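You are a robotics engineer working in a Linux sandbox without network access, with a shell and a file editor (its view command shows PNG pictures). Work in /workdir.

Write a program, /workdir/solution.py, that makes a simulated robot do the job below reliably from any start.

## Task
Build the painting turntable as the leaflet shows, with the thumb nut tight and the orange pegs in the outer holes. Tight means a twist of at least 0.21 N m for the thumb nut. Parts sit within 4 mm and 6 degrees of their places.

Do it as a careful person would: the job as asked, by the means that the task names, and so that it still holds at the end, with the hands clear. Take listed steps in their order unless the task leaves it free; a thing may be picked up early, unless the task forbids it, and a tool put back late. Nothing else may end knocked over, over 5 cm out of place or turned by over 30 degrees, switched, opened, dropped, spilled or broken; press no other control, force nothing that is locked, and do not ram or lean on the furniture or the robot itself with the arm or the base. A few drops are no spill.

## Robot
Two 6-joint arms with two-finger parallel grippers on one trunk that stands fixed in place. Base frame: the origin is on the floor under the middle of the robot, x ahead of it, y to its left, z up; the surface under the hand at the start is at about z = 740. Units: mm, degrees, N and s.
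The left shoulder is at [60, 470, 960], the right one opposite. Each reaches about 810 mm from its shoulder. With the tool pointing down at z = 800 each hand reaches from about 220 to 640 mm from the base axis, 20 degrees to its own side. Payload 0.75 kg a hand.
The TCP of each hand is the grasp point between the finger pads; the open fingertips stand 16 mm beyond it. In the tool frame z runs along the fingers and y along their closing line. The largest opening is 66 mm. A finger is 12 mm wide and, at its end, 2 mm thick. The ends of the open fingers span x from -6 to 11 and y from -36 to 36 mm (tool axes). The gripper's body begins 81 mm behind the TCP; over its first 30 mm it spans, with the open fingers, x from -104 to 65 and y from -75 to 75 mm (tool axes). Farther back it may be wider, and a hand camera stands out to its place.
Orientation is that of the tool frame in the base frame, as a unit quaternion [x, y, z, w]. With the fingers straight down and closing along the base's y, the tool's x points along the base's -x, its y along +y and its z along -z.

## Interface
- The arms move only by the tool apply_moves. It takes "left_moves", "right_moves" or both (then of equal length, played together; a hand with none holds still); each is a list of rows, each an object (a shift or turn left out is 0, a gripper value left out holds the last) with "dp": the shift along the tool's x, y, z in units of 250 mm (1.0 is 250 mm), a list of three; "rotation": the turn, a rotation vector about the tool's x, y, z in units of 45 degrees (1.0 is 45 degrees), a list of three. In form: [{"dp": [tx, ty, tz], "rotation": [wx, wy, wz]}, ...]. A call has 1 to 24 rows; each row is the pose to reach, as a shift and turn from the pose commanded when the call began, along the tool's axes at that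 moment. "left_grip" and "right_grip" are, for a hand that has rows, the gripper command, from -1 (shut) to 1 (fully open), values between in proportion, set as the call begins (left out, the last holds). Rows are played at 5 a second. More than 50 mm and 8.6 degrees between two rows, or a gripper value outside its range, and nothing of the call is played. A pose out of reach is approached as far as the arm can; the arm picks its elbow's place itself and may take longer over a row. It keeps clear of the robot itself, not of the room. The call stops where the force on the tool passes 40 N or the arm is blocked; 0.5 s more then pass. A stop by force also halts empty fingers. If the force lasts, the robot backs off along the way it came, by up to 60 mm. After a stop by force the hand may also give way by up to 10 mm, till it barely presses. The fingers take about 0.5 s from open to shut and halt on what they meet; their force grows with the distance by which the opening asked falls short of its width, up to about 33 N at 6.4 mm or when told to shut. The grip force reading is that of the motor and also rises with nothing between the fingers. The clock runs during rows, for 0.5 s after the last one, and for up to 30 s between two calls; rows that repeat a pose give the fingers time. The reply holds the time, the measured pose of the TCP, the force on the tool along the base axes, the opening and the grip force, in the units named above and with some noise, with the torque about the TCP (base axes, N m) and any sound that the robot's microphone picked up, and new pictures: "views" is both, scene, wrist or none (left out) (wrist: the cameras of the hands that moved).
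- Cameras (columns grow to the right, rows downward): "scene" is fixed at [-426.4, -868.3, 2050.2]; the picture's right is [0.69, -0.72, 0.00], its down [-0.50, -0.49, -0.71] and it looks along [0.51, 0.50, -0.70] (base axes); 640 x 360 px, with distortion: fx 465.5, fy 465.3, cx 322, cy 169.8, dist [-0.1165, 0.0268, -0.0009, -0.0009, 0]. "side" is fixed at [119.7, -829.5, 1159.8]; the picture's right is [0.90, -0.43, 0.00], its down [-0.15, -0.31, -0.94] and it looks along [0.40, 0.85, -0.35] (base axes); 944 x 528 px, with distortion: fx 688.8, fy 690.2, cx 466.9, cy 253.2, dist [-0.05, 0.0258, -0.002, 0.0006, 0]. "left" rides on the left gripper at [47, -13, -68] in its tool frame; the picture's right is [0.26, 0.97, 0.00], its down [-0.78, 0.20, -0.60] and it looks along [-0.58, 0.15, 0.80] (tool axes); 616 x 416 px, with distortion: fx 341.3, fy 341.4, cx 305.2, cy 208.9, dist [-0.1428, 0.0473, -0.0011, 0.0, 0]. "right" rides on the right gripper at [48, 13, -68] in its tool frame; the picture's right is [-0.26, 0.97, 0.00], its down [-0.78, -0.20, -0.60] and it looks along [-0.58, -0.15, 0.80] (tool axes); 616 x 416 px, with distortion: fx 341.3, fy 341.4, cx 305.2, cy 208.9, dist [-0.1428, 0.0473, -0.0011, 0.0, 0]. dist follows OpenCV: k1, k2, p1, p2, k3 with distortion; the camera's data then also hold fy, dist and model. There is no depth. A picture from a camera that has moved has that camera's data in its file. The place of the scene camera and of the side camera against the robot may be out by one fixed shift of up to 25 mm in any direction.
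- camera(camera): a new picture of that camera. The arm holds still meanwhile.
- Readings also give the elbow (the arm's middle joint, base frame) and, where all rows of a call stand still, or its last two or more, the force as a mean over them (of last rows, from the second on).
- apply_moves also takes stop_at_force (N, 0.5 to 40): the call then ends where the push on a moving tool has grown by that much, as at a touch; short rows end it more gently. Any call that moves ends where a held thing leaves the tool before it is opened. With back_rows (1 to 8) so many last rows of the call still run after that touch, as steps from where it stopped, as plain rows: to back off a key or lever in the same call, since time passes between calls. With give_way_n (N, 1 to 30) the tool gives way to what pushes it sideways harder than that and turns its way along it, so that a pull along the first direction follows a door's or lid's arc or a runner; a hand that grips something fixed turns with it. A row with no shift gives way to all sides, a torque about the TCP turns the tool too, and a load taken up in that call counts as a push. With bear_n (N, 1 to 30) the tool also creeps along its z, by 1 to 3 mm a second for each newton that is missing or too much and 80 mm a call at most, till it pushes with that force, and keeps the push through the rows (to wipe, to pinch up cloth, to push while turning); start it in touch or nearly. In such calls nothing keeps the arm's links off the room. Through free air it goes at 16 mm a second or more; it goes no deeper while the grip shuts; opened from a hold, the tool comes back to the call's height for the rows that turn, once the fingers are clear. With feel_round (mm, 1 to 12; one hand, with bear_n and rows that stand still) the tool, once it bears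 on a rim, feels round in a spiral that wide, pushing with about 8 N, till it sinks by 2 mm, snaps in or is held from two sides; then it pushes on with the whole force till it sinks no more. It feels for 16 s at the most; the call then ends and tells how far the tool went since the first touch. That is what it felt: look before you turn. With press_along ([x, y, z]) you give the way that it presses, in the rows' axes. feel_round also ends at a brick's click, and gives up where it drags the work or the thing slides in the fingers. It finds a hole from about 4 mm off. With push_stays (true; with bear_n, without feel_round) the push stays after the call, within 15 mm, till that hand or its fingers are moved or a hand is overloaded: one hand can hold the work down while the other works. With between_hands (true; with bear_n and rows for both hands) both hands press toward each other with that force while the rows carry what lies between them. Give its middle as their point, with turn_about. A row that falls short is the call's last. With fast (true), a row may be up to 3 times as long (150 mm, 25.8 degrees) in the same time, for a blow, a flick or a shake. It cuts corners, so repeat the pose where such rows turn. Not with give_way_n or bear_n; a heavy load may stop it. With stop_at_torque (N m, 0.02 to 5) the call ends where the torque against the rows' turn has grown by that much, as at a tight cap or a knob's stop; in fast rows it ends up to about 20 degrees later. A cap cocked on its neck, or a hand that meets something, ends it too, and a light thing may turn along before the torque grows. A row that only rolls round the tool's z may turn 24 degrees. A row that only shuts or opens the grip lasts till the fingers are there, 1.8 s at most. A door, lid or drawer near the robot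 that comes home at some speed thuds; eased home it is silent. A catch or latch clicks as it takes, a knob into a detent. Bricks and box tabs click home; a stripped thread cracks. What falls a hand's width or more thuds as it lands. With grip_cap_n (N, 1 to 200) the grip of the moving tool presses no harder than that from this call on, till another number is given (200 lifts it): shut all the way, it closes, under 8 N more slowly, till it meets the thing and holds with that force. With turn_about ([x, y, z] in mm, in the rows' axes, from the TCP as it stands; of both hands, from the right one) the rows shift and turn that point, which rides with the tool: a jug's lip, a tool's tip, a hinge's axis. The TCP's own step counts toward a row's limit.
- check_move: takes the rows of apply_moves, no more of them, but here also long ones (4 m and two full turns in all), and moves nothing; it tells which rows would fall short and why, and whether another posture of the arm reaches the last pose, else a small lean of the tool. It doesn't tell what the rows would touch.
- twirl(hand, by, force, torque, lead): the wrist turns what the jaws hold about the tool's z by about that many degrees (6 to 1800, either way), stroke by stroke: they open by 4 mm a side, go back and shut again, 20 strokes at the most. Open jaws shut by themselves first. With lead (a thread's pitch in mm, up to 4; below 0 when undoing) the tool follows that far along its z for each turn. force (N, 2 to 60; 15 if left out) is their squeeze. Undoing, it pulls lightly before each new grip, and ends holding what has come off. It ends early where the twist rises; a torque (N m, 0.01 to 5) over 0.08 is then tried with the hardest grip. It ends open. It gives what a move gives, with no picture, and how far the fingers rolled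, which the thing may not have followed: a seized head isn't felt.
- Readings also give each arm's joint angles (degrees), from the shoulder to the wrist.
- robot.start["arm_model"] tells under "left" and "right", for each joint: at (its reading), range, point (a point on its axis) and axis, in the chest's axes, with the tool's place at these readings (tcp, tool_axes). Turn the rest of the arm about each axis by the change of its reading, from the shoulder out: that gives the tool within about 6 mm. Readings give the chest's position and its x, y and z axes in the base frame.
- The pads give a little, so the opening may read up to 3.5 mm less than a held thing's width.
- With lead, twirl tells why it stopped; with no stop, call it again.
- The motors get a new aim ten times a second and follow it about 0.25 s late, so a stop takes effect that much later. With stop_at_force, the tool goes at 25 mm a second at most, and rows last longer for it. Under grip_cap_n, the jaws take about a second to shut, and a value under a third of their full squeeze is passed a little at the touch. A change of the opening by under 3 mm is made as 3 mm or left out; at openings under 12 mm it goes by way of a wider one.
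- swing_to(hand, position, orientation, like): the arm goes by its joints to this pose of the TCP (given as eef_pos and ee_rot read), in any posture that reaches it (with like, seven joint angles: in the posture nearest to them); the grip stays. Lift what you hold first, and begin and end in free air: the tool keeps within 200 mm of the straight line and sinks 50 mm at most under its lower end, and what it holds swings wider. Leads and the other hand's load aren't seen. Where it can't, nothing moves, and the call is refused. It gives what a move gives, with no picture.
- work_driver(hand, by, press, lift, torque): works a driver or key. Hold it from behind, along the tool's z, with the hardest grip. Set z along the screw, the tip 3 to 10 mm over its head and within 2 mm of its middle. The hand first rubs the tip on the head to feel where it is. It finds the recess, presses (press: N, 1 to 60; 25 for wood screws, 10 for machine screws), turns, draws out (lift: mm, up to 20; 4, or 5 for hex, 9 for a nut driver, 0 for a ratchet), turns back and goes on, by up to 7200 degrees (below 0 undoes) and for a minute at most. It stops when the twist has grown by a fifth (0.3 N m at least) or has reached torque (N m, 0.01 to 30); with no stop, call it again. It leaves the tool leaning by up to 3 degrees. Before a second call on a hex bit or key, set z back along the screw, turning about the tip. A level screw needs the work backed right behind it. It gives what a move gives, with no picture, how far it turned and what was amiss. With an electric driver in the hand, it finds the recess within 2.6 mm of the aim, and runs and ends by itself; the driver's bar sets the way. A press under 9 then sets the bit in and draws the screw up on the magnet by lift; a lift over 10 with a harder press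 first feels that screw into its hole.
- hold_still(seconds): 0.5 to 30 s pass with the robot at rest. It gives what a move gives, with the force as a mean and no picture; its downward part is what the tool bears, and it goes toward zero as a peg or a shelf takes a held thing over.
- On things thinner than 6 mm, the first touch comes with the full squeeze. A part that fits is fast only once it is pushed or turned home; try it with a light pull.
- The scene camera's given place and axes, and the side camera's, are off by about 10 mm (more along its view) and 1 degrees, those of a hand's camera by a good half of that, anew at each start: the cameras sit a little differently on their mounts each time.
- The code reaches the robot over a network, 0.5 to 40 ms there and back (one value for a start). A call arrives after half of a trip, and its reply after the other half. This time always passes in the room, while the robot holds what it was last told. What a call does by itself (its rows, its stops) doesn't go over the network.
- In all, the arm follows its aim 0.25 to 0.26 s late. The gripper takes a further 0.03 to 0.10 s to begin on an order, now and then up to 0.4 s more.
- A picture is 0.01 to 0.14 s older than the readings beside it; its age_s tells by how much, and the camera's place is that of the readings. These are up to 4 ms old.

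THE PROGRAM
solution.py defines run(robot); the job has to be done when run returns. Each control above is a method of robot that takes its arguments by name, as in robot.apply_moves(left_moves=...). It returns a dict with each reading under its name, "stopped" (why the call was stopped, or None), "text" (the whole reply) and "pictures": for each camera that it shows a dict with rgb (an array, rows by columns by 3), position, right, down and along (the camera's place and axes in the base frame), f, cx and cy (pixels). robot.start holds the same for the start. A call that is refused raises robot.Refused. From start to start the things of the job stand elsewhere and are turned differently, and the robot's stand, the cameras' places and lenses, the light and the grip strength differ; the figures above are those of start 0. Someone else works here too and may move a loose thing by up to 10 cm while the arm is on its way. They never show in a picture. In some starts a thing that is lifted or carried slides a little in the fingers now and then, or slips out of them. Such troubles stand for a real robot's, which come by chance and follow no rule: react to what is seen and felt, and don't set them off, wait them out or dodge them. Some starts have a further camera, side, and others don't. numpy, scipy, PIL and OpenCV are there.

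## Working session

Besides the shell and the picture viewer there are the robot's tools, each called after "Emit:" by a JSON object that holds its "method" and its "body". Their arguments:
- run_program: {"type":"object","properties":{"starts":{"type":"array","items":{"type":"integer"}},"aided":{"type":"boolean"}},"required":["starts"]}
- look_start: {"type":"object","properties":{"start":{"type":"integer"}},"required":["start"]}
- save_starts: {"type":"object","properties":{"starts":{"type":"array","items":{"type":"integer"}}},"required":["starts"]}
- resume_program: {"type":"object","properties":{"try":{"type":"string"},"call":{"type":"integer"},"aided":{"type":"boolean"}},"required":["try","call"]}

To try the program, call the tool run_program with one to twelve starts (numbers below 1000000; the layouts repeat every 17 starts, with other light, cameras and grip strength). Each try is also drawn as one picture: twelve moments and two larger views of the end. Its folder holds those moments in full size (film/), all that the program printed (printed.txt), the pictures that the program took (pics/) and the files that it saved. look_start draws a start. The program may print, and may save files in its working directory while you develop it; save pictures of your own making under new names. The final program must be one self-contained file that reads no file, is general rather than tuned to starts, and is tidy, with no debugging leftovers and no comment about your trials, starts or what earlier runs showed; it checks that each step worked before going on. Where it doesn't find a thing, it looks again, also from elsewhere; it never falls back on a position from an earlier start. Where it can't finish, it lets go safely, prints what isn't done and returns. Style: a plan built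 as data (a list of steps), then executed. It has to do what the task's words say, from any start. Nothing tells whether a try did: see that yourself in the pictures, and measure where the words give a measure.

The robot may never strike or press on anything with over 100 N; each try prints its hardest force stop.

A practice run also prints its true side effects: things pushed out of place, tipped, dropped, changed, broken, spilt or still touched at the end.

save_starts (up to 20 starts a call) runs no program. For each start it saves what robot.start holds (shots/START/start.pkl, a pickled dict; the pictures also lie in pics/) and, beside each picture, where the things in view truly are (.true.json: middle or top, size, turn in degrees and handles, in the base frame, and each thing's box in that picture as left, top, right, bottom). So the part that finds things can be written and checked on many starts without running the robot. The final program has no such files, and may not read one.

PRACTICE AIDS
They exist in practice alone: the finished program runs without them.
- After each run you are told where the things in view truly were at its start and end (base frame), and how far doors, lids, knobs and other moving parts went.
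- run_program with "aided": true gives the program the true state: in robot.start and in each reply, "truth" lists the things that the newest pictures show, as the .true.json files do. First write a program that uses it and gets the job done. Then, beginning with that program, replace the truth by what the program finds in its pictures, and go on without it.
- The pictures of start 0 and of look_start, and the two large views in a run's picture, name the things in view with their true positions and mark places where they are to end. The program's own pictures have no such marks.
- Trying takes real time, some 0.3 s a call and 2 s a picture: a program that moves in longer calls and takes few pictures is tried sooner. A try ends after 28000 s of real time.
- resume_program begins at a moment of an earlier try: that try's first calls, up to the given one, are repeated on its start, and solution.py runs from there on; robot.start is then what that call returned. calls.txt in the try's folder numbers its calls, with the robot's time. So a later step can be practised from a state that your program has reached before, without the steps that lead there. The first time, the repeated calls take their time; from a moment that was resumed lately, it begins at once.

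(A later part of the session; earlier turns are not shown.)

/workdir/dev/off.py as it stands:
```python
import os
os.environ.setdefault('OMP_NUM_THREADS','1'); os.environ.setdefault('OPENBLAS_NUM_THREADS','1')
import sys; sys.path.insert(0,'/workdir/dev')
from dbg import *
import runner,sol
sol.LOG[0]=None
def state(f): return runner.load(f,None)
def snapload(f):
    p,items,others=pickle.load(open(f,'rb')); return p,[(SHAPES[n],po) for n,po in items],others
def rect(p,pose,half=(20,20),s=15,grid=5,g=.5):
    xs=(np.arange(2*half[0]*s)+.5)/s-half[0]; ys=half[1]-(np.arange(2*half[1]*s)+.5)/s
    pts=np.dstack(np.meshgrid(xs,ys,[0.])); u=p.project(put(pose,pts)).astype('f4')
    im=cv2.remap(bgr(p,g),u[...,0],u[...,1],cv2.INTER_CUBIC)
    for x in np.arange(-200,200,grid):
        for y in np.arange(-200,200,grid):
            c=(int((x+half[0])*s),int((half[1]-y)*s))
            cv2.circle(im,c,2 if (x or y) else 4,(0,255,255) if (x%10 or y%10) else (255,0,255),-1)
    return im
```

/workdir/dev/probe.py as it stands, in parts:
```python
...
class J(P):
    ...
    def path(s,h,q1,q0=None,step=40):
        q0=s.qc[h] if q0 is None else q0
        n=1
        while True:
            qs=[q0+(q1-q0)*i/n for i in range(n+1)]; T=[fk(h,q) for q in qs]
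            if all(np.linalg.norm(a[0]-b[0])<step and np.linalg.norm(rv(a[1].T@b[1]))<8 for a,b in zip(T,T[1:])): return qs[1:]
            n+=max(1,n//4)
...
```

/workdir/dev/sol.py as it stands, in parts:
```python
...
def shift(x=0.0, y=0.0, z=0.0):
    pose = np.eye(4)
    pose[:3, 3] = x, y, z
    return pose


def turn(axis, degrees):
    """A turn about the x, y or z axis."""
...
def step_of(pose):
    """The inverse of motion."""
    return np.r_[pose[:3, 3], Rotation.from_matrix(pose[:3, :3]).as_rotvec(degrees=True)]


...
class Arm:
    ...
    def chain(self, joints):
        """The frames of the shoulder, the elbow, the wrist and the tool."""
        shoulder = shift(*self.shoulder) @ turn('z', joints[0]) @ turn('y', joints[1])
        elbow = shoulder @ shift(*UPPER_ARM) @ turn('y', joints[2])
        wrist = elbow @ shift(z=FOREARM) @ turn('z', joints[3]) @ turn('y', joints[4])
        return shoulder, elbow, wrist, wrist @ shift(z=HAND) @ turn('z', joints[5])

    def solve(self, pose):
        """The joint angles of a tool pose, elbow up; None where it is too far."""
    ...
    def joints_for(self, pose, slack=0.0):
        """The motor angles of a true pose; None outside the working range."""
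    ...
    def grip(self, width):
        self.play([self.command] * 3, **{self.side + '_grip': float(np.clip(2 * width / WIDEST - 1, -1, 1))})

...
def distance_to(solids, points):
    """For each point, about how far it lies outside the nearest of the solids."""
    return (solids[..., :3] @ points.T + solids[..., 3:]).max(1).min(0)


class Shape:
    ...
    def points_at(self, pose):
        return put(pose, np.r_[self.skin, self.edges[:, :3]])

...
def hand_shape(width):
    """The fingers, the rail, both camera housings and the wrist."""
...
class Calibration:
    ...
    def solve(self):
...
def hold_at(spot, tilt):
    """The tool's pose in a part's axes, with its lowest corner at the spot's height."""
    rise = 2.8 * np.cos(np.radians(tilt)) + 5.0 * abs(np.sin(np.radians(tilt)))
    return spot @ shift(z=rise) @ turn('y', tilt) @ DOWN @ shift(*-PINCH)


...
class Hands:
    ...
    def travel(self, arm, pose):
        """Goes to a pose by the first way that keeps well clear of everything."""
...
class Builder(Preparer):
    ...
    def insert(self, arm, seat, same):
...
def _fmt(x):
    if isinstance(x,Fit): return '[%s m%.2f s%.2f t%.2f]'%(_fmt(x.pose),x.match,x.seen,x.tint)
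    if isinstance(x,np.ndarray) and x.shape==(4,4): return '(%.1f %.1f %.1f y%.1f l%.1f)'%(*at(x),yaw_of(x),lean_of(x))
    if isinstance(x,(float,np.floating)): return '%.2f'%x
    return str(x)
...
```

Emit:
{"method": "run_program", "body": {"starts": [51,52,53,57,42,45,46,48,39]}}

```text
start 51: the program ran to its end; ended at 2287 s after 1233 calls; force stops 0; side effects: none; picture: runs/056_start51/film.png
truly, at the start (base frame, mm): 
truly, at the end (base frame, mm): ball bearing middle [324.0, 43.0, 772.0], turned 169.0 degrees; turntable hub middle [324.0, 42.0, 801.0], turned 82.0 degrees; cross arm middle [324.0, 42.0, 809.0], turned 84.0 degrees; cross arm middle [323.0, 42.0, 809.0], turned -7.0 degrees; canvas peg middle [331.0, 114.0, 820.0], turned -34.0 degrees; grooved post middle [411.0, -69.0, 800.0], turned -97.0 degrees; splash panel middle [226.0, 55.0, 808.0], turned -97.0 degrees; canvas peg middle [316.0, -29.0, 820.0], turned -35.0 degrees; grooved post middle [213.0, -44.0, 800.0], turned -97.0 degrees; splash panel middle [313.0, -56.0, 808.0], turned 173.0 degrees; canvas peg middle [252.0, 51.0, 820.0], turned 67.0 degrees; grooved post middle [436.0, 130.0, 800.0], turned -7.0 degrees; splash panel middle [424.0, 31.0, 808.0], turned 83.0 degrees; canvas peg middle [395.0, 33.0, 820.0], turned -179.0 degrees; grooved post middle [237.0, 154.0, 800.0], turned 173.0 degrees; splash panel middle [338.0, 142.0, 808.0], turned -7.0 degrees
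done wall 2716 cpu 361 calls 1233

start 52: the program ran to its end; ended at 2237 s after 1244 calls; force stops 0; side effects: none; picture: runs/056_start52/film.png
truly, at the start (base frame, mm): 
truly, at the end (base frame, mm): ball bearing middle [328.0, 47.0, 772.0], turned -18.0 degrees; turntable hub middle [328.0, 46.0, 801.0], turned -97.0 degrees; cross arm middle [328.0, 46.0, 809.0], turned 84.0 degrees; cross arm middle [328.0, 46.0, 809.0], turned -7.0 degrees; canvas peg middle [321.0, -26.0, 820.0], turned 177.0 degrees; grooved post middle [416.0, -64.0, 800.0], turned -97.0 degrees; splash panel middle [427.0, 35.0, 808.0], turned -97.0 degrees; canvas peg middle [335.0, 117.0, 820.0], turned -127.0 degrees; grooved post middle [218.0, -41.0, 800.0], turned -97.0 degrees; splash panel middle [317.0, -53.0, 808.0], turned -6.0 degrees; canvas peg middle [256.0, 55.0, 820.0], turned -159.0 degrees; grooved post middle [240.0, 158.0, 800.0], turned -97.0 degrees; splash panel middle [230.0, 57.0, 808.0], turned -96.0 degrees; canvas peg middle [399.0, 37.0, 820.0], turned -107.0 degrees; grooved post middle [439.0, 135.0, 800.0], turned 174.0 degrees; splash panel middle [341.0, 145.0, 808.0], turned -7.0 degrees
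done wall 2707 cpu 342 calls 1244

start 53: the program ran to its end; ended at 2303 s after 1274 calls; force stops 0; side effects: none; picture: runs/056_start53/film.png
truly, at the start (base frame, mm): 
truly, at the end (base frame, mm): ball bearing middle [321.0, 47.0, 772.0], turned 91.0 degrees; turntable hub middle [321.0, 46.0, 801.0], turned -93.0 degrees; cross arm middle [321.0, 45.0, 809.0], turned -91.0 degrees; cross arm middle [321.0, 46.0, 809.0], turned -3.0 degrees; canvas peg middle [323.0, 117.0, 820.0], turned 8.0 degrees; grooved post middle [417.0, -57.0, 800.0], turned 88.0 degrees; splash panel middle [316.0, -54.0, 808.0], turned 178.0 degrees; canvas peg middle [319.0, -27.0, 820.0], turned -33.0 degrees; grooved post middle [425.0, 142.0, 800.0], turned -93.0 degrees; splash panel middle [421.0, 42.0, 808.0], turned -92.0 degrees; canvas peg middle [249.0, 49.0, 820.0], turned -34.0 degrees; grooved post middle [217.0, -50.0, 800.0], turned -93.0 degrees; splash panel middle [222.0, 50.0, 808.0], turned -93.0 degrees; canvas peg middle [392.0, 42.0, 820.0], turned -174.0 degrees; grooved post middle [225.0, 150.0, 800.0], turned 88.0 degrees; splash panel middle [326.0, 146.0, 808.0], turned -2.0 degrees
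done wall 2704 cpu 346 calls 1274

start 57: the program ran to its end; ended at 2433 s after 1302 calls; force stops 0; side effects: none; picture: runs/056_start57/film.png
truly, at the start (base frame, mm): 
truly, at the end (base frame, mm): ball bearing middle [329.0, 52.0, 772.0], turned 161.0 degrees; turntable hub middle [329.0, 51.0, 801.0], turned -3.0 degrees; cross arm middle [329.0, 50.0, 809.0], turned -92.0 degrees; cross arm middle [329.0, 51.0, 809.0], turned -3.0 degrees; canvas peg middle [327.0, -22.0, 820.0], turned 6.0 degrees; grooved post middle [433.0, 147.0, 800.0], turned -92.0 degrees; splash panel middle [326.0, -48.0, 808.0], turned -2.0 degrees; canvas peg middle [331.0, 122.0, 820.0], turned -114.0 degrees; grooved post middle [424.0, -53.0, 800.0], turned -93.0 degrees; splash panel middle [429.0, 46.0, 808.0], turned -93.0 degrees; canvas peg middle [257.0, 54.0, 820.0], turned 52.0 degrees; grooved post middle [225.0, -44.0, 800.0], turned -3.0 degrees; splash panel middle [229.0, 55.0, 808.0], turned -92.0 degrees; canvas peg middle [401.0, 47.0, 820.0], turned 138.0 degrees; grooved post middle [233.0, 156.0, 800.0], turned 87.0 degrees; splash panel middle [333.0, 151.0, 808.0], turned 177.0 degrees
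Trouble in the step "start the thumb nut": the thumb nut was not where it had been
Trouble in the step "start the thumb nut": the thumb nut was not where it had been
Trouble in the step "start the thumb nut": the thumb nut was not where it had been
Trouble in the step "fit peg 3": the peg was not where it had been
done wall 3090 cpu 416 calls 1302

start 42: the program ran to its end; ended at 316 s after 149 calls; force stops 0; side effects: none; picture: runs/056_start42/film.png
truly, at the start (base frame, mm): 
truly, at the end (base frame, mm): 
Trouble in the step "draw the base nearer": the right arm was stopped
Trouble in the step "draw the base nearer": the right arm was stopped
Trouble in the step "draw the base nearer": the right arm was stopped
Trouble in the step "draw the base nearer": the right arm was stopped
failed in step 3
The right hand is not clear: the right arm was stopped

start 45: the program ran to its end; ended at 2203 s after 1200 calls; force stops 0; side effects: none; picture: runs/056_start45/film.png
truly, at the start (base frame, mm): 
truly, at the end (base frame, mm): ball bearing middle [328.0, 45.0, 772.0], turned -7.0 degrees; turntable hub middle [328.0, 44.0, 801.0], turned 83.0 degrees; cross arm middle [328.0, 44.0, 809.0], turned 85.0 degrees; cross arm middle [327.0, 44.0, 809.0], turned 173.0 degrees; canvas peg middle [335.0, 115.0, 820.0], turned -152.0 degrees; grooved post middle [417.0, -66.0, 800.0], turned 83.0 degrees; splash panel middle [229.0, 54.0, 808.0], turned -96.0 degrees; canvas peg middle [321.0, -28.0, 820.0], turned -91.0 degrees; grooved post middle [218.0, -44.0, 800.0], turned -96.0 degrees; splash panel middle [318.0, -55.0, 808.0], turned 174.0 degrees; canvas peg middle [256.0, 52.0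, 820.0], turned -79.0 degrees; grooved post middle [439.0, 133.0, 800.0], turned -96.0 degrees; splash panel middle [428.0, 33.0, 808.0], turned -96.0 degrees; canvas peg middle [399.0, 35.0, 820.0], turned -157.0 degrees; grooved post middle [240.0, 155.0, 800.0], turned 84.0 degrees; splash panel middle [340.0, 143.0, 808.0], turned -6.0 degrees
done wall 2587 cpu 337 calls 1200

start 46: the program ran to its end; ended at 2352 s after 1279 calls; force stops 0; side effects: none; picture: runs/056_start46/film.png
truly, at the start (base frame, mm): ball bearing middle [573.0, -480.0, 744.0], turned 76.0 degrees; turntable hub middle [381.0, -58.0, 764.0], turned -10.0 degrees; cross arm middle [410.0, -261.0, 746.0], turned 2.0 degrees; cross arm middle [607.0, -292.0, 746.0], turned 26.0 degrees; canvas peg middle [298.0, -71.0, 756.0], turned -95.0 degrees; grooved post middle [398.0, 323.0, 788.0], turned -71.0 degrees; splash panel middle [584.0, 297.0, 788.0], turned -15.0 degrees; canvas peg middle [461.0, -412.0, 763.0], turned -88.0 degrees; grooved post middle [498.0, 406.0, 788.0], turned -122.0 degrees; splash panel middle [574.0, 262.0, 788.0], turned -15.0 degrees; canvas peg middle [506.0, -410.0, 763.0], turned -88.0 degrees; grooved post middle [727.0, 326.0, 788.0], turned -121.0 degrees; splash panel middle [565.0, 227.0, 788.0], turned -15.0 degrees; canvas peg middle [660.0, -444.0, 756.0], turned 113.0 degrees; grooved post middle [728.0, 381.0, 788.0], turned -58.0 degrees; splash panel middle [555.0, 193.0, 788.0], turned -15.0 degrees
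truly, at the end (base frame, mm): ball bearing middle [320.0, 42.0, 772.0], turned 63.0 degrees; turntable hub middle [319.0, 42.0, 801.0], turned 172.0 degrees; cross arm middle [319.0, 41.0, 809.0], turned 84.0 degrees; cross arm middle [319.0, 41.0, 809.0], turned -7.0 degrees; canvas peg middle [327.0, 112.0, 820.0], turned 50.0 degrees; grooved post middle [406.0, -70.0, 800.0], turned -97.0 degrees; splash panel middle [307.0, -58.0, 808.0], turned -8.0 degrees; canvas peg middle [312.0, -31.0, 820.0], turned -68.0 degrees; grooved post middle [207.0, -45.0, 800.0], turned -98.0 degrees; splash panel middle [419.0, 28.0, 808.0], turned -98.0 degrees; canvas peg middle [248.0, 50.0, 820.0], turned -49.0 degrees; grooved post middle [233.0, 154.0, 800.0], turned -97.0 degrees; splash panel middle [221.0, 54.0, 808.0], turned -97.0 degrees; canvas peg middle [391.0, 32.0, 820.0], turned 113.0 degrees; grooved post middle [432.0, 128.0, 800.0], turned -97.0 degrees; splash panel middle [333.0, 140.0, 808.0], turned 173.0 degrees
done wall 2783 cpu 358 calls 1279

start 48: the program ran to its end; ended at 2290 s after 1254 calls; force stops 0; side effects: none; picture: runs/056_start48/film.png
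truly, at the start (base frame, mm): 
truly, at the end (base frame, mm): ball bearing middle [336.0, 47.0, 772.0], turned 34.0 degrees; turntable hub middle [335.0, 46.0, 801.0], turned -99.0 degrees; cross arm middle [335.0, 46.0, 809.0], turned 83.0 degrees; cross arm middle [335.0, 46.0, 809.0], turned -8.0 degrees; canvas peg middle [345.0, 117.0, 820.0], turned -20.0 degrees; grooved post middle [420.0, -67.0, 800.0], turned -99.0 degrees; splash panel middle [322.0, -54.0, 808.0], turned -8.0 degrees; canvas peg middle [326.0, -26.0, 820.0], turned -57.0 degrees; grooved post middle [222.0, -38.0, 800.0], turned -9.0 degrees; splash panel middle [435.0, 31.0, 808.0], turned -98.0 degrees; canvas peg middle [264.0, 56.0, 820.0], turned -31.0 degrees; grooved post middle [449.0, 130.0, 800.0], turned -98.0 degrees; splash panel middle [237.0, 60.0, 808.0], turned -99.0 degrees; canvas peg middle [406.0, 35.0, 820.0], turned -97.0 degrees; grooved post middle [251.0, 160.0, 800.0], turned -99.0 degrees; splash panel middle [351.0, 144.0, 808.0], turned -8.0 degrees
done wall 2766 cpu 363 calls 1254

start 39: the program ran to its end; ended at 2465 s after 1337 calls; force stops 0; side effects: none; picture: runs/056_start39/film.png
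truly, at the start (base frame, mm): ball bearing middle [398.0, 79.0, 744.0], turned 139.0 degrees; turntable hub middle [290.0, -99.0, 764.0], turned -37.0 degrees; cross arm middle [452.0, -211.0, 746.0], turned -19.0 degrees; cross arm middle [682.0, -297.0, 746.0], turned -15.0 degrees; canvas peg middle [411.0, -319.0, 756.0], turned 104.0 degrees; grooved post middle [458.0, 407.0, 788.0], turned -81.0 degrees; splash panel middle [471.0, 308.0, 788.0], turned 11.0 degrees; canvas peg middle [418.0, -372.0, 756.0], turned -11.0 degrees; grooved post middle [624.0, 318.0, 788.0], turned -72.0 degrees; splash panel middle [478.0, 273.0, 788.0], turned 11.0 degrees; canvas peg middle [549.0, -140.0, 756.0], turned -7.0 degrees; grooved post middle [659.0, 256.0, 788.0], turned -86.0 degrees; splash panel middle [485.0, 237.0, 788.0], turned 11.0 degrees; canvas peg middle [637.0, -160.0, 756.0], turned -155.0 degrees; grooved post middle [654.0, 420.0, 788.0], turned -106.0 degrees; splash panel middle [491.0, 202.0, 788.0], turned 11.0 degrees
truly, at the end (base frame, mm): ball bearing middle [327.0, 38.0, 772.0], turned 177.0 degrees; turntable hub middle [327.0, 38.0, 801.0], turned -5.0 degrees; cross arm middle [327.0, 37.0, 809.0], turned 86.0 degrees; cross arm middle [327.0, 37.0, 809.0], turned -5.0 degrees; canvas peg middle [322.0, -35.0, 820.0], turned 113.0 degrees; grooved post middle [419.0, -69.0, 800.0], turned -95.0 degrees; splash panel middle [319.0, -62.0, 808.0], turned 176.0 degrees; canvas peg middle [332.0, 109.0, 820.0], turned -45.0 degrees; grooved post middle [220.0, -54.0, 800.0], turned -95.0 degrees; splash panel middle [428.0, 30.0, 808.0], turned -95.0 degrees; canvas peg middle [255.0, 44.0, 820.0], turned 1.0 degrees; grooved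 post middle [236.0, 145.0, 800.0], turned 86.0 degrees; splash panel middle [229.0, 45.0, 808.0], turned -95.0 degrees; canvas peg middle [398.0, 31.0, 820.0], turned -150.0 degrees; grooved post middle [435.0, 129.0, 800.0], turned 175.0 degrees; splash panel middle [337.0, 137.0, 808.0], turned -5.0 degrees
done wall 2867 cpu 394 calls 1337
```

```bash
cd /workdir; python3 dev/sum.py '056_*'; grep -v '      \. \|  base \|  find ' runs/056_start42/log.txt | sed -n '/step 2 /,$p' | cut -c1-220 | head -90
```

```text
## 056_start39
   2 clear the way of the base @68 g g
   10 start the thumb nut @352 g g N0.28
   11 tighten the thumb nut 12  636   stroke 30 0.02 [0.14 0.2  0.24 0.29 0.37] 30.80 [-1.9  0.4 -1.9]
   24 fit panel 2 @1066 g e-8 L33.3 e-9 L49.4 e-10 L47.9 e-10 L47.4 e1 e-10 L-0.3
## 056_start42
   3 draw the base nearer @91 !! right hand out of reach, approached as far as the arm can: row 2 (row TROUBLE(e base nearer the right arm was stopped ) !! right hand out of reach, approached as far as the arm can: row 1 (row TROUBLE(e base nearer the right arm was stopped ) !! right hand out of reach, approached as far as the arm can: row 1 (row TROUBLE(e base nearer the right arm was stopped ) !! right hand out of reach, approached as far as the arm can: row 1 (row TROUBLE(e base nearer the right arm was stopped ) !! right hand out of reach, approached as far as the arm can: row 1 (row
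## 056_start45
   10 start the thumb nut @321 g N8.70 N0.40
   11 tighten the thumb nut 12  597   stroke 25 0.01 [0.15 0.19 0.25 0.34] 30.80 [-0.1  0.2  0. ]
## 056_start46
   2 clear the way of the base @68 g g
   10 start the thumb nut @348 g g N0.10
   11 tighten the thumb nut 12  630   stroke 25 0.02 [0.18 0.23 0.31 0.4 ] 30.60 [-1.  -0.3 -2.5]
   24 fit panel 2 @1050 g e-7 L50.2 e-8 L48.4 e-6 L50.3 e-10 L-0.4
## 056_start48
   10 start the thumb nut @331 g g N0.30
   11 tighten the thumb nut 13  639   stroke 20 -0.00 [0.13 0.28 0.3 ] 30.10 [-1.5 -0.6 -5.6]
   22 fit post 4 @972 g g e-8 L-3.2
## 056_start51
   8 fit the upper cross arm @257 g e-1 e-2 e-9 L0.4
   10 start the thumb nut @321 g g N0.30
   11 tighten the thumb nut 12  609   stroke 30 0.07 [0.13 0.12 0.24 0.29 0.37] 30.70 [-1.1  0.1 -2.5]
   22 fit post 4 @943 g g e-8 L0.4
## 056_start52
   8 fit the upper cross arm @255 g e-2 e-8 L-0.5
   10 start the thumb nut @307 g N8.32 N6.94 N0.32
   11 tighten the thumb nut 12  598   stroke 20 0.03 [0.22 0.24 0.34] 30.20 [-0.9  0.1 -0.8]
   14 fit peg 1 @612 g Tl-2.50/24.40 e-12 L-4.4 P-1
   15 fit peg 2 @651 Tl-3.20/22.60 g e-8 L-2.5 P-1
   23 fit panel 1 @974 g e-9 L53.1 e-10 L0.0
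   25 fit panel 3 @1097 g e-7 L4.0 e-9 L-0.3
## 056_start53
   10 start the thumb nut @321 g g N0.40
   11 tighten the thumb nut 12  626   stroke 25 0.03 [0.18 0.22 0.27 0.37] 30.40 [-1.2 -0.5 -1.8]
   24 fit panel 2 @1061 g e-7 L49.1 e-9 L0.3
   25 fit panel 3 @1134 g e-7 L6.4 e-8 L0.1
## 056_start57
   10 start the thumb nut @315 g TROUBLE(the thumb nut was not where it had been ) g TROUBLE(the thumb nut was not where it had been ) g TROUBLE(the thumb nut was not where it had been ) g g N4.20
   11 tighten the thumb nut 12  681   stroke 79 0.03 [0.04 0.05 0.13 0.18 0.21 0.21 0.32 0.39] 30.60 [-0.6  1.3  1.1]
   16 fit peg 3 @778 g TROUBLE(peg 3 the peg was not where it had been ) g e-8 L-3.8 P-1
  67 === step 2 clear the way of the base wall 343 cpu 55
  67 way (325.1 35.0 768.0 y-0.1 l0.0)
  67   grasp hub (330.8 54.7 740.0 y73.1 l0.0) tool (329.1 49.1 765.8 y73.1 l168.0) cost 4.50 opening 66
  68   travel right 1 5.00 25.00
  69   lag right [ 4.9 -1.  -4.1]
  70   see hub [(330.6 54.9 737.5 y74.8 l0.0) m0.75 s1.00 t0.91] moved [-0.2  0.2 -2.5]
  73   see hub [(330.7 54.8 737.3 y74.8 l0.0) m0.76 s1.00 t0.83] moved [ 0.  -0.1 -0.2]
  76   shut 57.50 25.70 error [-0.31 -1.34  0.65  0.12 -0.24 -0.37]
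  80   load hub [(329.3 51.3 769.8 y74.2 l0.7) m0.66 s0.90 t0.78] change [ 0.19 -0.13 -1.05  0.13  0.54  0.54] or 0.64 [ 0.5 -0.2 -1.5  0.   1.3 -0. ] width 57.50
  80   travel right 3 0.40 21.20
  82   lag right [ 5.9 -0.8  0.4]
  91   see hub [(419.8 -275.4 738.1 y-147.8 l0.0) m0.77 s1.00 t0.90] moved [-0.2 -0.4 -1.9]
  91 === step 3 draw the base nearer wall 427 cpu 72
  92   travel right 1 0.30 12.20
  93   lag right [ 2.5 -1.1 -1.9]
  94   work [(559.7 19.3 767.9 y-0.0 l0.0) m0.86 s0.76 t1.00] was (559.4 19.2 768.0 y-0.1 l0.0)
  94 hold (553.3 17.4 790.1 y-163.0 l136.0)
  95   travel right 1 3.40 19.30
  96   lag right [ 5.9 -0.   0.9]
 100   shut 9.50
 103     drag (556.2 23.6 768.0 y0.9 l0.0) [-3.34 -4.25  0.  ] [-1.7  -0.16  0.  ] [ 1.3 -3.7  1.6  1.3  0.2 -1.4] [ 15.   16.8 -11.5] 9.70 (556.2 23.6 768.2 y0.9 l1.8)
 104     drag (551.6 20.0 768.0 y0.3 l0.0) [-5.69 -0.68  0.  ] [-2.04 -0.2   0.  ] [ 1.5 -3.6  1.5  1.6 -0.1 -1.8] [ 14.8  15.2 -11.3] 9.70 (551.6 20.0 768.4 y0.3 l1.8)
 105     drag (546.8 17.9 768.0 y0.0 l0.0) [-7.77  1.42  0.  ] [-2.5  -0.11  0.  ] [ 2.  -3.6  1.7  1.2 -0.2 -1.4] [ 13.7  13.1 -11.8] 9.70 (546.8 17.9 768.4 y0.0 l1.5)
 106     drag (541.4 16.2 768.0 y-0.6 l0.0) [-9.23  3.1   0.  ] [-3.06  0.08  0.  ] [ 2.5 -3.7  1.9  1.4 -0.6 -1.8] [ 14.8  14.6 -11.9] 9.70 (541.4 16.2 768.5 y-0.6 l1.4)
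 107     drag (533.6 15.0 768.0 y-0.4 l0.0) [-8.32  4.32  0.  ] [-3.56  0.33  0.  ] [ 3.  -3.2  1.1  1.8 -0.3 -1.9] [ 13.    9.7 -10.6] 9.70 (533.6 15.0 768.8 y-0.4 l1.3)
 108     drag (526.3 15.9 768.0 y-0.1 l0.0) [-7.96  3.39  0.  ] [-4.04  0.54  0.  ] [ 3.4 -3.3  1.4  1.8 -0.6 -1.3] [10.9  8.8 -9.6] 9.90 (526.3 15.9 768.9 y-0.1 l1.5)
 109     drag (517.2 17.5 768.0 y-0.1 l0.0) [-5.72  1.87  0.  ] [-4.38  0.65  0.  ] [ 3.6 -3.3  1.6  1.6 -1.  -1.2] [11.6  6.5 -9.6] 9.90 (517.2 17.5 768.9 y-0.1 l1.3)
 110     drag (508.9 18.8 768.0 y0.3 l0.0) [-4.31  0.49  0.  ] [-4.64  0.68  0.  ] [ 3.7 -3.2  1.4  1.9 -0.8 -1.2] [10.6  4.8 -9.9] 9.90 (508.9 18.8 768.9 y0.3 l1.3)
 111     drag (499.9 20.5 768.0 y0.3 l0.0) [-2.2  -1.21  0.  ] [-4.77  0.61  0.  ] [ 3.6 -3.2  1.5  2.1 -1.1 -1.5] [10.1  5.4 -8.7] 9.90 (499.9 20.5 769.3 y0.3 l1.5)
 112     drag (491.2 21.6 768.0 y0.9 l0.0) [-0.43 -2.22  0.  ] [-4.8   0.47  0.  ] [ 3.7 -2.9  1.1  1.6 -0.5 -0.8] [11.5  6.8 -8.9] 9.90 (491.2 21.6 769.5 y0.9 l1.1)
 113     drag (483.6 22.1 768.0 y1.0 l0.0) [ 0.3  -2.78  0.  ] [-4.78  0.31  0.  ] [ 3.5 -2.9  1.   1.8 -0.4 -1. ] [11.4  7.6 -9.3] 9.90 (483.6 22.1 769.6 y1.0 l1.1)
 114     drag (476.7 22.6 768.0 y1.2 l0.0) [ 0.3  -3.32  0.  ] [-4.76  0.11  0.  ] [ 3.4 -2.9  1.1  2.  -0.3 -1. ] [11.5  7.9 -9.6] 9.90 (476.7 22.6 769.4 y1.2 l1.2)
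 115     drag (470.9 22.4 768.0 y1.1 l0.0) [-0.81 -3.06  0.  ] [-4.81 -0.08  0.  ] [ 3.4 -3.   1.3  1.8 -0.4 -0.9] [11.6  8.9 -9.2] 9.90 (470.9 22.4 769.6 y1.1 l1.2)
 116     drag (464.0 21.8 768.0 y1.1 l0.0) [-0.74 -2.48  0.  ] [-4.85 -0.22  0.  ] [ 3.3 -2.9  1.2  1.8 -0.2 -0.9] [11.  8. -9.] 9.90 (464.0 21.8 769.9 y1.1 l1.2)
 117     drag (456.9 21.5 768.0 y1.0 l0.0) [-0.57 -2.2   0.  ] [-4.89 -0.36  0.  ] [ 3.2 -2.9  1.1  1.9 -0.2 -1. ] [11.1  7.7 -8.7] 9.90 (456.9 21.5 769.7 y1.0 l1.3)
 118     drag (450.4 20.5 768.0 y1.0 l0.0) [-0.96 -1.2   0.  ] [-4.94 -0.43  0.  ] [ 3.2 -2.7  0.9  2.4 -0.2 -1.4] [11.4  7.7 -8.4] 9.90 (450.4 20.5 770.0 y1.0 l1.4)
 119     drag (444.0 20.6 768.0 y1.0 l0.0) [-1.4  -1.29  0.  ] [-5.03 -0.51  0.  ] [ 3.3 -2.7  0.9  2.3 -0.1 -1.4] [11.2  8.  -9.5] 9.90 (444.0 20.6 770.2 y1.0 l1.4)
 120     drag (437.7 20.1 768.0 y0.9 l0.0) [-2.06 -0.77  0.  ] [-5.15 -0.55  0.  ] [ 3.3 -2.8  1.1  2.5 -0.4 -1.5] [11.   8.7 -8.1] 9.90 (437.7 20.1 770.1 y0.9 l1.5)
 121     drag (431.5 19.5 768.0 y0.7 l0.0) [-2.72 -0.16  0.  ] [-5.32 -0.56  0.  ] [ 3.4 -2.8  1.1  2.6 -0.6 -1.6] [10.5  7.5 -7.9] 9.90 (431.5 19.5 770.4 y0.7 l1.7)
 122     drag (424.0 19.5 768.0 y0.7 l0.0) [-2.15 -0.21  0.  ] [-5.44 -0.58  0.  ] [ 3.4 -2.8  1.1  2.5 -0.7 -1.5] [11.   7.7 -8.1] 9.90 (424.0 19.5 770.5 y0.7 l1.7)
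 123     drag (416.5 19.5 768.0 y0.5 l0.0) [-1.54 -0.14  0.  ] [-5.54 -0.58  0.  ] [ 3.4 -2.8  1.1  2.7 -0.9 -1.9] [ 9.4  6.5 -7.9] 9.90 (416.5 19.5 770.4 y0.5 l1.8)
 124     drag (411.8 19.6 768.0 y0.4 l0.0) [-3.26  0.82  0.  ] [-5.73 -0.53  0.  ] [ 3.6 -2.8  1.   3.  -0.9 -2.1] [ 9.9  6.8 -7.5] 9.90 (411.8 19.6 770.8 y0.4 l1.9)
 125     drag (406.0 19.9 768.0 y0.6 l0.0) [-3.85  1.67  0.  ] [-5.96 -0.43  0.  ] [ 4.  -2.6  0.9  2.4 -0.6 -1.4] [ 9.5  5.1 -7.4] 9.90 (406.0 19.9 770.8 y0.6 l1.6)
 126     drag (399.6 21.1 768.0 y0.4 l0.0) [-3.89  1.59  0.  ] [-6.2  -0.34  0.  ] [ 4.2 -2.6  1.   2.2 -0.7 -1.2] [10.   4.2 -6.4] 9.90 (399.6 21.1 770.9 y0.4 l1.5)
 127     drag (391.6 23.2 768.0 y0.4 l0.0) [-2.35  0.63  0.  ] [-6.34 -0.3   0.  ] [ 4.1 -2.7  1.1  2.4 -1.  -1.5] [ 9.8  4.1 -5.8] 9.90 (391.6 23.2 770.8 y0.4 l1.7)
 128     drag (384.5 24.7 768.0 y0.6 l0.0) [-1.66  0.18  0.  ] [-6.44 -0.29  0.  ] [ 4.1 -2.7  1.   2.8 -1.1 -1.6] [ 9.4  4.9 -6.1] 9.90 (384.5 24.7 771.1 y0.6 l1.9)
 129     drag (377.7 26.2 768.0 y0.6 l0.0) [-1.29 -0.2   0.  ] [-6.51 -0.3   0.  ] [ 4.2 -2.7  1.   2.7 -1.  -1.7] [ 9.7  2.3 -5.4] 9.90 (377.7 26.2 771.1 y0.6 l1.8)
 130     drag (371.4 27.3 768.0 y0.6 l0.0) [-1.36 -0.18  0.  ] [-6.6  -0.31  0.  ] [ 4.3 -2.7  1.   2.6 -1.1 -1.6] [10.3  5.1 -6.5] 9.90 (371.4 27.3 771.1 y0.6 l1.8)
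 131     drag (364.9 28.2 768.0 y0.7 l0.0) [-1.3   0.12  0.  ] [-6.67 -0.31  0.  ] [ 4.3 -2.6  0.8  2.9 -0.9 -1.8] [10.8  5.6 -6.3] 9.90 (364.9 28.2 771.3 y0.7 l1.9)
 132     drag (358.6 29.4 768.0 y1.0 l0.0) [-1.38 -0.    0.  ] [-6.76 -0.31  0.  ] [ 4.4 -2.5  0.7  3.  -0.8 -1.7] [ 9.1  4.2 -5.9] 9.70 (358.6 29.4 771.2 y1.0 l1.9)
 133     drag (351.1 30.9 768.0 y1.2 l0.0) [-0.38 -0.35  0.  ] [-6.78 -0.33  0.  ] [ 4.3 -2.6  0.8  2.9 -0.9 -1.4] [ 9.3  2.5 -2.9] 9.70 (351.1 30.9 771.3 y1.2 l2.0)
 134     drag (344.8 32.1 768.0 y1.2 l0.0) [-0.51 -0.47  0.  ] [-6.81 -0.36  0.  ] [ 4.4 -2.5  0.7  3.  -0.9 -1.5] [10.9  5.5 -5.6] 9.70 (344.8 32.1 771.5 y1.2 l2.0)
 135     drag (337.3 33.7 768.0 y1.2 l0.0) [ 0.62 -0.98  0.  ] [-6.77 -0.41  0.  ] [ 4.2 -2.6  0.8  2.9 -1.1 -1.4] [ 9.3  4.5 -7.1] 9.70 (337.3 33.7 771.5 y1.2 l2.0)
 136     drag (332.4 34.5 768.0 y1.2 l0.0) [-0.98 -0.6   0.  ] [-6.83 -0.45  0.  ] [ 4.4 -2.6  0.8  3.1 -0.8 -1.5] [10.2  6.1 -6.7] 9.70 (332.4 34.5 771.6 y1.2 l2.1)
 137 !! right hand out of reach, approached as far as the arm can: row 2 (row 2: the arm would meet the robot's body; short by 3.0 mm and 0.0 degrees)
 137 TROUBLE draw the base nearer the right arm was stopped Traceback (most recent call last):
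  File "/workdir/dev/sol.py", line 1802, in draw_base
    self.drag(arm, way)
    ~~~~~~~~~^^^^^^^^^^
  File "/workdir/dev/sol.py", line 1782, in drag
    arm.steer(pose @ hold, force=pull + UP * LIFT)
    ~~~~~~~~~^^^^^^^^^^^^^^^^^^^^^^^^^^^^^^^^^^^^^
  File "/workdir/dev/sol.py", line 254, in steer
    self.play(self.rows_to(self.command, command, pace), give_way_n=30)
    ~~~~~~~~~^^^^^^^^^^^^^^^^^^^^^^^^^^^^^^^^^^^^^^^^^^^^^^^^^^^^^^^^^^
  File "/workdir/dev/sol.py", line 210, in play
    raise Trouble('the %s arm was stopped' % self.side)
sol.Trouble: the right arm was stopped

 139 !! right hand out of reach, approached as far as the arm can: row 1 (row 1: the arm would meet the robot's body; short by 4.0 mm and 0.0 degrees)
 139 TROUBLE draw the base nearer the right arm was stopped Traceback (most recent call last):
  File "/workdir/dev/sol.py", line 2202, in free_hand
    self.rise(arm, arm.free_height - at(arm.pose)[2])
    ~~~~~~~~~^^^^^^^^^^^^^^^^^^^^^^^^^^^^^^^^^^^^^^^^
  File "/workdir/dev/sol.py", line 1516, in rise
    arm.steer(lifted(start, step), 0.3 if number else 0.0)
    ~~~~~~~~~^^^^^^^^^^^^^^^^^^^^^^^^^^^^^^^^^^^^^^^^^^^^^
  File "/workdir/dev/sol.py", line 254, in steer
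    self.play(self.rows_to(self.command, command, pace), give_way_n=30)
    ~~~~~~~~~^^^^^^^^^^^^^^^^^^^^^^^^^^^^^^^^^^^^^^^^^^^^^^^^^^^^^^^^^^
  File "/workdir/dev/sol.py", line 210, in play
    raise Trouble('the %s arm was stopped' % self.side)
sol.Trouble: the right arm was stopped

 141 !! right hand out of reach, approached as far as the arm can: row 1 (row 1: the arm would meet the robot's body; short by 4.0 mm and 0.0 degrees)
 141 TROUBLE draw the base nearer the right arm was stopped Traceback (most recent call last):
  File "/workdir/dev/sol.py", line 2202, in free_hand
    self.rise(arm, arm.free_height - at(arm.pose)[2])
    ~~~~~~~~~^^^^^^^^^^^^^^^^^^^^^^^^^^^^^^^^^^^^^^^^
  File "/workdir/dev/sol.py", line 1516, in rise
```

View /workdir/runs/056_start42/film.png

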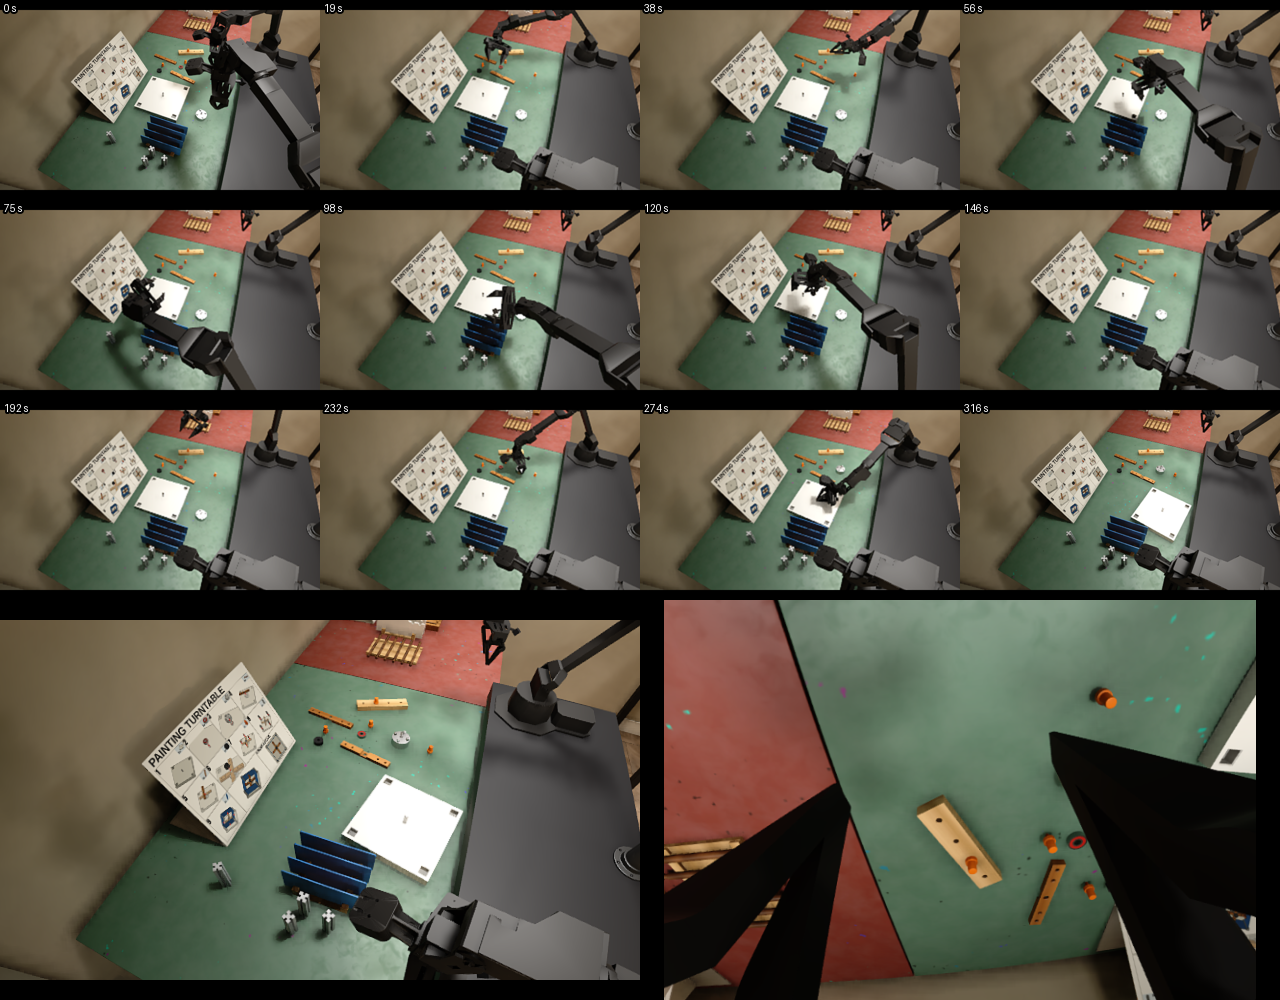

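```bash
cd /workdir && grep -h "^ *[0-9]* hold " runs/05[36]_*/log.txt | sort | uniq -c; grep -h "robot's body" runs/*/log.txt | cut -c1-200 | head -20; grep -l "robot's body" runs/*/log.txt; sed -n '/ 136 /,$p' runs/056_start42/log.txt | grep -v "^  File\|^    [a-z~^]\|^$" | cut -c1-220; ls runs/056_start42; sed -n 136,150p runs/056_start42/calls.txt | cut -c1-250
```

```text
      1   70 hold (551.4 17.3 790.5 y-155.2 l144.0)
      1   70 hold (554.9 19.4 790.2 y-162.8 l136.0)
      1   70 hold (556.7 -41.8 790.5 y-155.9 l156.0)
      1   71 hold (549.4 17.5 789.8 y-163.1 l136.0)
      1   71 hold (554.5 -37.1 791.0 y-171.8 l148.0)
      1   71 hold (555.5 20.9 790.8 y-154.4 l140.0)
      1   73 hold (553.1 15.8 790.0 y-163.2 l136.0)
      1   88 hold (554.6 20.8 790.5 y-154.8 l140.0)
      1   92 hold (555.2 14.1 789.4 y-163.6 l136.0)
      1   92 hold (557.6 17.8 790.5 y-163.0 l136.0)
      1   93 hold (552.5 22.0 790.4 y-154.5 l140.0)
      1   94 hold (553.3 17.4 790.1 y-163.0 l136.0)
      1   94 hold (553.6 9.8 789.9 y-156.1 l144.0)
      1   95 hold (554.2 17.5 791.0 y-163.4 l136.0)
      1   97 hold (552.5 17.3 790.5 y-155.0 l144.0)
      1  115 hold (558.3 21.1 790.2 y-154.9 l140.0)
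      1  119 hold (552.0 17.2 790.7 y-163.1 l136.0)
      1  123 hold (327.0 36.7 790.3 y-115.1 l168.0)
      1  128 hold (319.0 50.0 790.1 y-118.2 l168.0)
 127 !! right hand out of reach, approached as far as the arm can: row 1 (row 1: the arm would meet the robot's body; short by 2.0 mm and 0.0 degrees)
   1 !! right hand would fall short: row 6, 7, 8, 9, 10, 11, 12, 13, 14, 15, 16, 17, 18, 19, 20, 21, 22, 23, 24 (row 6: the arm would meet the robot's body; short by 5.0 mm and 0.0 degrees; no clear p
   1 right 790 34 0 x 330.00 gap -12.77 [163.91 -74.   825.23] [-118.    -26.   -122.08] right hand would fall short: row 6, 7, 8, 9, 10, 11, 12, 13, 14, 15, 16, 17, 18, 19, 20, 21, 22, 23, 24 (row 6:
   2 !! right hand would fall short: row 20, 21, 22, 23, 24 (row 20: the arm would meet the robot's body; short by 7.0 mm and 0.0 degrees; no clear posture reaches the last pose from here)
   2 right 790 0 0 x 190.00 gap -10.50 [167.5  -62.25 826.67] [-22.5  -37.75 -36.67] right hand would fall short: row 20, 21, 22, 23, 24 (row 20: the arm would meet the robot's body; short by 7.0 mm a
   3 !! right hand would fall short: row 17, 18, 19, 20, 21, 22, 23, 24 (row 17: the arm would meet the robot's body; short by 12.0 mm and 0.0 degrees; no clear posture reaches the last pose from here
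   3 right 790 0 90 x 220.00 gap -14.00 [ 163.5 -121.   824. ] [-21.  -56.5 -34. ] right hand would fall short: row 17, 18, 19, 20, 21, 22, 23, 24 (row 17: the arm would meet the robot's body; short b
   4 !! right hand would fall short: row 20, 21, 22, 23, 24 (row 20: the arm would meet the robot's body; short by 6.0 mm and 0.0 degrees; no clear posture reaches the last pose from here)
   4 right 790 0 180 x 190.00 gap -7.67 [ 170.33 -137.75  826.67] [ 19.67 -37.75 -36.67] right hand would fall short: row 20, 21, 22, 23, 24 (row 20: the arm would meet the robot's body; short by 6.0 
   5 !! right hand would fall short: row 21, 22, 23, 24 (row 21: the arm would meet the robot's body; short by 7.0 mm and 0.0 degrees; no clear posture reaches the last pose from here)
   5 right 815 0 0 x 180.00 gap -9.38 [168.62 -64.86 823.62] [-11.38 -35.14  -8.62] right hand would fall short: row 21, 22, 23, 24 (row 21: the arm would meet the robot's body; short by 7.0 mm and 0.
   6 !! right hand would fall short: row 22, 23, 24 (row 22: the arm would meet the robot's body; short by 8.0 mm and 0.0 degrees; no clear posture reaches the last pose from here)
   6 right 840 0 0 x 170.00 gap -10.50 [167.5 -67.2 824.2] [ -2.5 -32.8  15.8] right hand would fall short: row 22, 23, 24 (row 22: the arm would meet the robot's body; short by 8.0 mm and 0.0 degrees
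   7 !! right hand would fall short: row 19, 20, 21, 22, 23, 24 (row 19: the arm would meet the robot's body; short by 10.0 mm and 0.0 degrees; no clear posture reaches the last pose from here; it doe
   7 right 840 0 90 x 200.00 gap -12.30 [ 165.7 -102.5  824.2] [ -2.5 -34.3  15.8] right hand would fall short: row 19, 20, 21, 22, 23, 24 (row 19: the arm would meet the robot's body; short by 10.0 m
   8 !! right hand would fall short: row 23, 24 (row 23: the arm would meet the robot's body; short by 13.0 mm and 0.0 degrees; no clear posture reaches the last pose from here)
   8 right 840 24 0 x 160.00 gap -13.45 [164.14 -67.2  824.55] [ -2.5 -32.8  15.8] right hand would fall short: row 23, 24 (row 23: the arm would meet the robot's body; short by 13.0 mm and 0.0 degree
   9 !! right hand would fall short: row 21, 22, 23, 24 (row 21: the arm would meet the robot's body; short by 11.0 mm and 0.0 degrees; no clear posture reaches the last pose from here)
   9 right 840 24 180 x 180.00 gap -9.38 [ 166.72 -132.8   828.62] [  7.5 -32.8  15.8] right hand would fall short: row 21, 22, 23, 24 (row 21: the arm would meet the robot's body; short by 11.0 mm an
  10 !! right hand would fall short: row 19, 20, 21, 22, 23, 24 (row 19: the arm would meet the robot's body; short by 10.0 mm and 0.0 degrees; no clear posture reaches the last pose from here; it doe
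runs/022_start3/log.txt
runs/023_start0/log.txt
runs/056_start42/log.txt
 136       . r z788.5 e [0.7 0.7 3.6] r [-0.3 -2.   1.3] dq [ 0.38 -0.22  0.78 -3.28  0.27  1.54] tr [ 4.4 -2.6  0.8  3.1 -0.8 -1.5] F [10.  6. -7.] hold [-7. -0.  9.]
 136     drag (332.4 34.5 768.0 y1.2 l0.0) [-0.98 -0.6   0.  ] [-6.83 -0.45  0.  ] [ 4.4 -2.6  0.8  3.1 -0.8 -1.5] [10.2  6.1 -6.7] 9.70 (332.4 34.5 771.6 y1.2 l2.1)
 137 !! right hand out of reach, approached as far as the arm can: row 2 (row 2: the arm would meet the robot's body; short by 3.0 mm and 0.0 degrees)
 137 TROUBLE draw the base nearer the right arm was stopped Traceback (most recent call last):
sol.Trouble: the right arm was stopped
 139 !! right hand out of reach, approached as far as the arm can: row 1 (row 1: the arm would meet the robot's body; short by 4.0 mm and 0.0 degrees)
 139 TROUBLE draw the base nearer the right arm was stopped Traceback (most recent call last):
sol.Trouble: the right arm was stopped
 141 !! right hand out of reach, approached as far as the arm can: row 1 (row 1: the arm would meet the robot's body; short by 4.0 mm and 0.0 degrees)
 141 TROUBLE draw the base nearer the right arm was stopped Traceback (most recent call last):
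sol.Trouble: the right arm was stopped
 143 !! right hand out of reach, approached as far as the arm can: row 1 (row 1: the arm would meet the robot's body; short by 5.0 mm and 0.0 degrees)
 143 TROUBLE draw the base nearer the right arm was stopped Traceback (most recent call last):
sol.Trouble: the right arm was stopped
 145 !! right hand out of reach, approached as far as the arm can: row 1 (row 1: the arm would meet the robot's body; short by 5.0 mm and 0.0 degrees)
 147       . l z1029.0 e [-1.7 -0.5 -0.1] r [-0.5 -0.4 -0.1] dq [ 0.26 -0.72  0.46 -0.44 -0.24  0.36] tr [-0.1 -0.2 -0.7  0.5  0.3 -0.3] F [ 1. -1. -3.] hold 
 147   travel right 2 2.40 -6.30
 149   lag right [ 0.4 -0.7  1.9]
calls.txt
film
film.png
log.txt
pics
printed.txt
snaps
solution.py
state_1_41.pkl
state_2_67.pkl
state_3_91.pkl
136 294.6 s apply_moves
137 295.6 s apply_moves
138 296.9 s apply_moves
139 297.6 s apply_moves
140 299.0 s apply_moves
141 299.7 s apply_moves
142 301.0 s apply_moves
143 301.8 s apply_moves
144 303.1 s apply_moves
145 303.8 s apply_moves
146 304.9 s apply_moves
147 305.9 s apply_moves
148 314.0 s apply_moves
149 315.6 s apply_moves
```

```bash
cd /workdir && cat > tmp/q2.py <<'E'
import sys; sys.path.insert(0,'/workdir/dev')
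from off import *
b=state('/workdir/runs/056_start42/state_3_91.pkl'); arm=b.arms['right']
print(arm.offsets, step_of(arm.footing))
for yaw in (17,):
  for x in (345,335,325):
    tool=shift(x,35,768)@turn('z',yaw)@hold_at(shift(z=5),-44)
    j=arm.joints_for(tool,5); fr=arm.chain(j)
    print(sol._fmt(tool),j.round(0),'elbow',at(fr[1]).round(),'wrist',at(fr[2]).round())
    h=hand_shape(10); pts=h.points_at(tool); loc=pts-[0,0,740]
    d=distance_to(STAND.solids,loc); k=d.argmin(); print(d.min(),pts[k].round(),put(inv(tool),pts[k]).round())
E
python3 tmp/q2.py
```

```text
[-1.07  0.07  0.41  2.95 -0.07  1.08] [ 4.92  1.7   1.2   0.19 -0.29 -0.  ]
(338.6 33.0 790.1 y-163.0 l136.0) [ 74.  46.  84. -65.  40. 101.] elbow [ 132. -223. 1126.] wrist [197.  -2. 934.]
28.201103818943807 [203.  34. 866.] [  40.   40. -144.]
(328.6 33.0 790.1 y-163.0 l136.0) [ 75.  46.  85. -65.  41. 102.] elbow [ 127. -223. 1128.] wrist [187.  -2. 934.]
23.27930518504786 [198.  35. 861.] [  40.   40. -138.]
(318.6 33.0 790.1 y-163.0 l136.0) [ 76.  45.  86. -66.  41. 103.] elbow [ 122. -223. 1130.] wrist [177.  -3. 934.]
18.3575065511518 [192.  36. 856.] [  40.   40. -131.]
```

```bash
cd /workdir && cat > tmp/body1.py <<'E'
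import re
arm=b.use('right'); arm.grip(10)
def probe(name,tool_of,xs):
    back=inv(arm.chain(arm.command)[-1]); rows=[]; tools=[]
    for x in xs:
        t=tool_of(x); j=arm.solve(t)
        if j is None: continue
        s=step_of(back@t); rows.append({'dp':list(s[:3]/250),'rotation':list(s[3:]/45)}); tools.append(t)
    r=robot.r.check_move(right_moves=rows); t=r['text']; m=re.search(r'row (\d+): ([^;]*);',t)
    if not m: print(name,'free',t[:80]); return
    k=int(m[1])-1; tool=tools[k]; pts=hand_shape(10).points_at(tool)-[0,0,740]; d=distance_to(STAND.solids,pts)
    fr=arm.chain(arm.solve(tool))
    print(name,'x',xs[k],m[2],'tcp',at(tool).round(),'gap %.0f'%d.min(),put(inv(tool),pts[d.argmin()]+[0,0,740]).round(),'wrist',at(fr[2]).round(),'q',arm.solve(tool).round())
b.travel(arm,shift(380,0,880)@turn('z',17)@hold_at(shift(z=5),-44))
for y in (35,-60,-150):
  for z in (768,790,820,860):
    for tilt,yaw in ((-44,17),(-30,17),(-44,50),(-55,17)):
        if y!=35 and (tilt,yaw)!=(-44,17): continue
        probe('y%d z%d tilt%d yaw%d'%(y,z,tilt,yaw),lambda x:shift(x,y,z)@turn('z',yaw)@hold_at(shift(z=5),tilt),list(range(380,188,-8)))
E
echo '{"state":"/workdir/runs/056_start42/state_3_91.pkl","script":"/workdir/tmp/body1.py"}' > dev/cfg.json
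```

```text
(no output)
```

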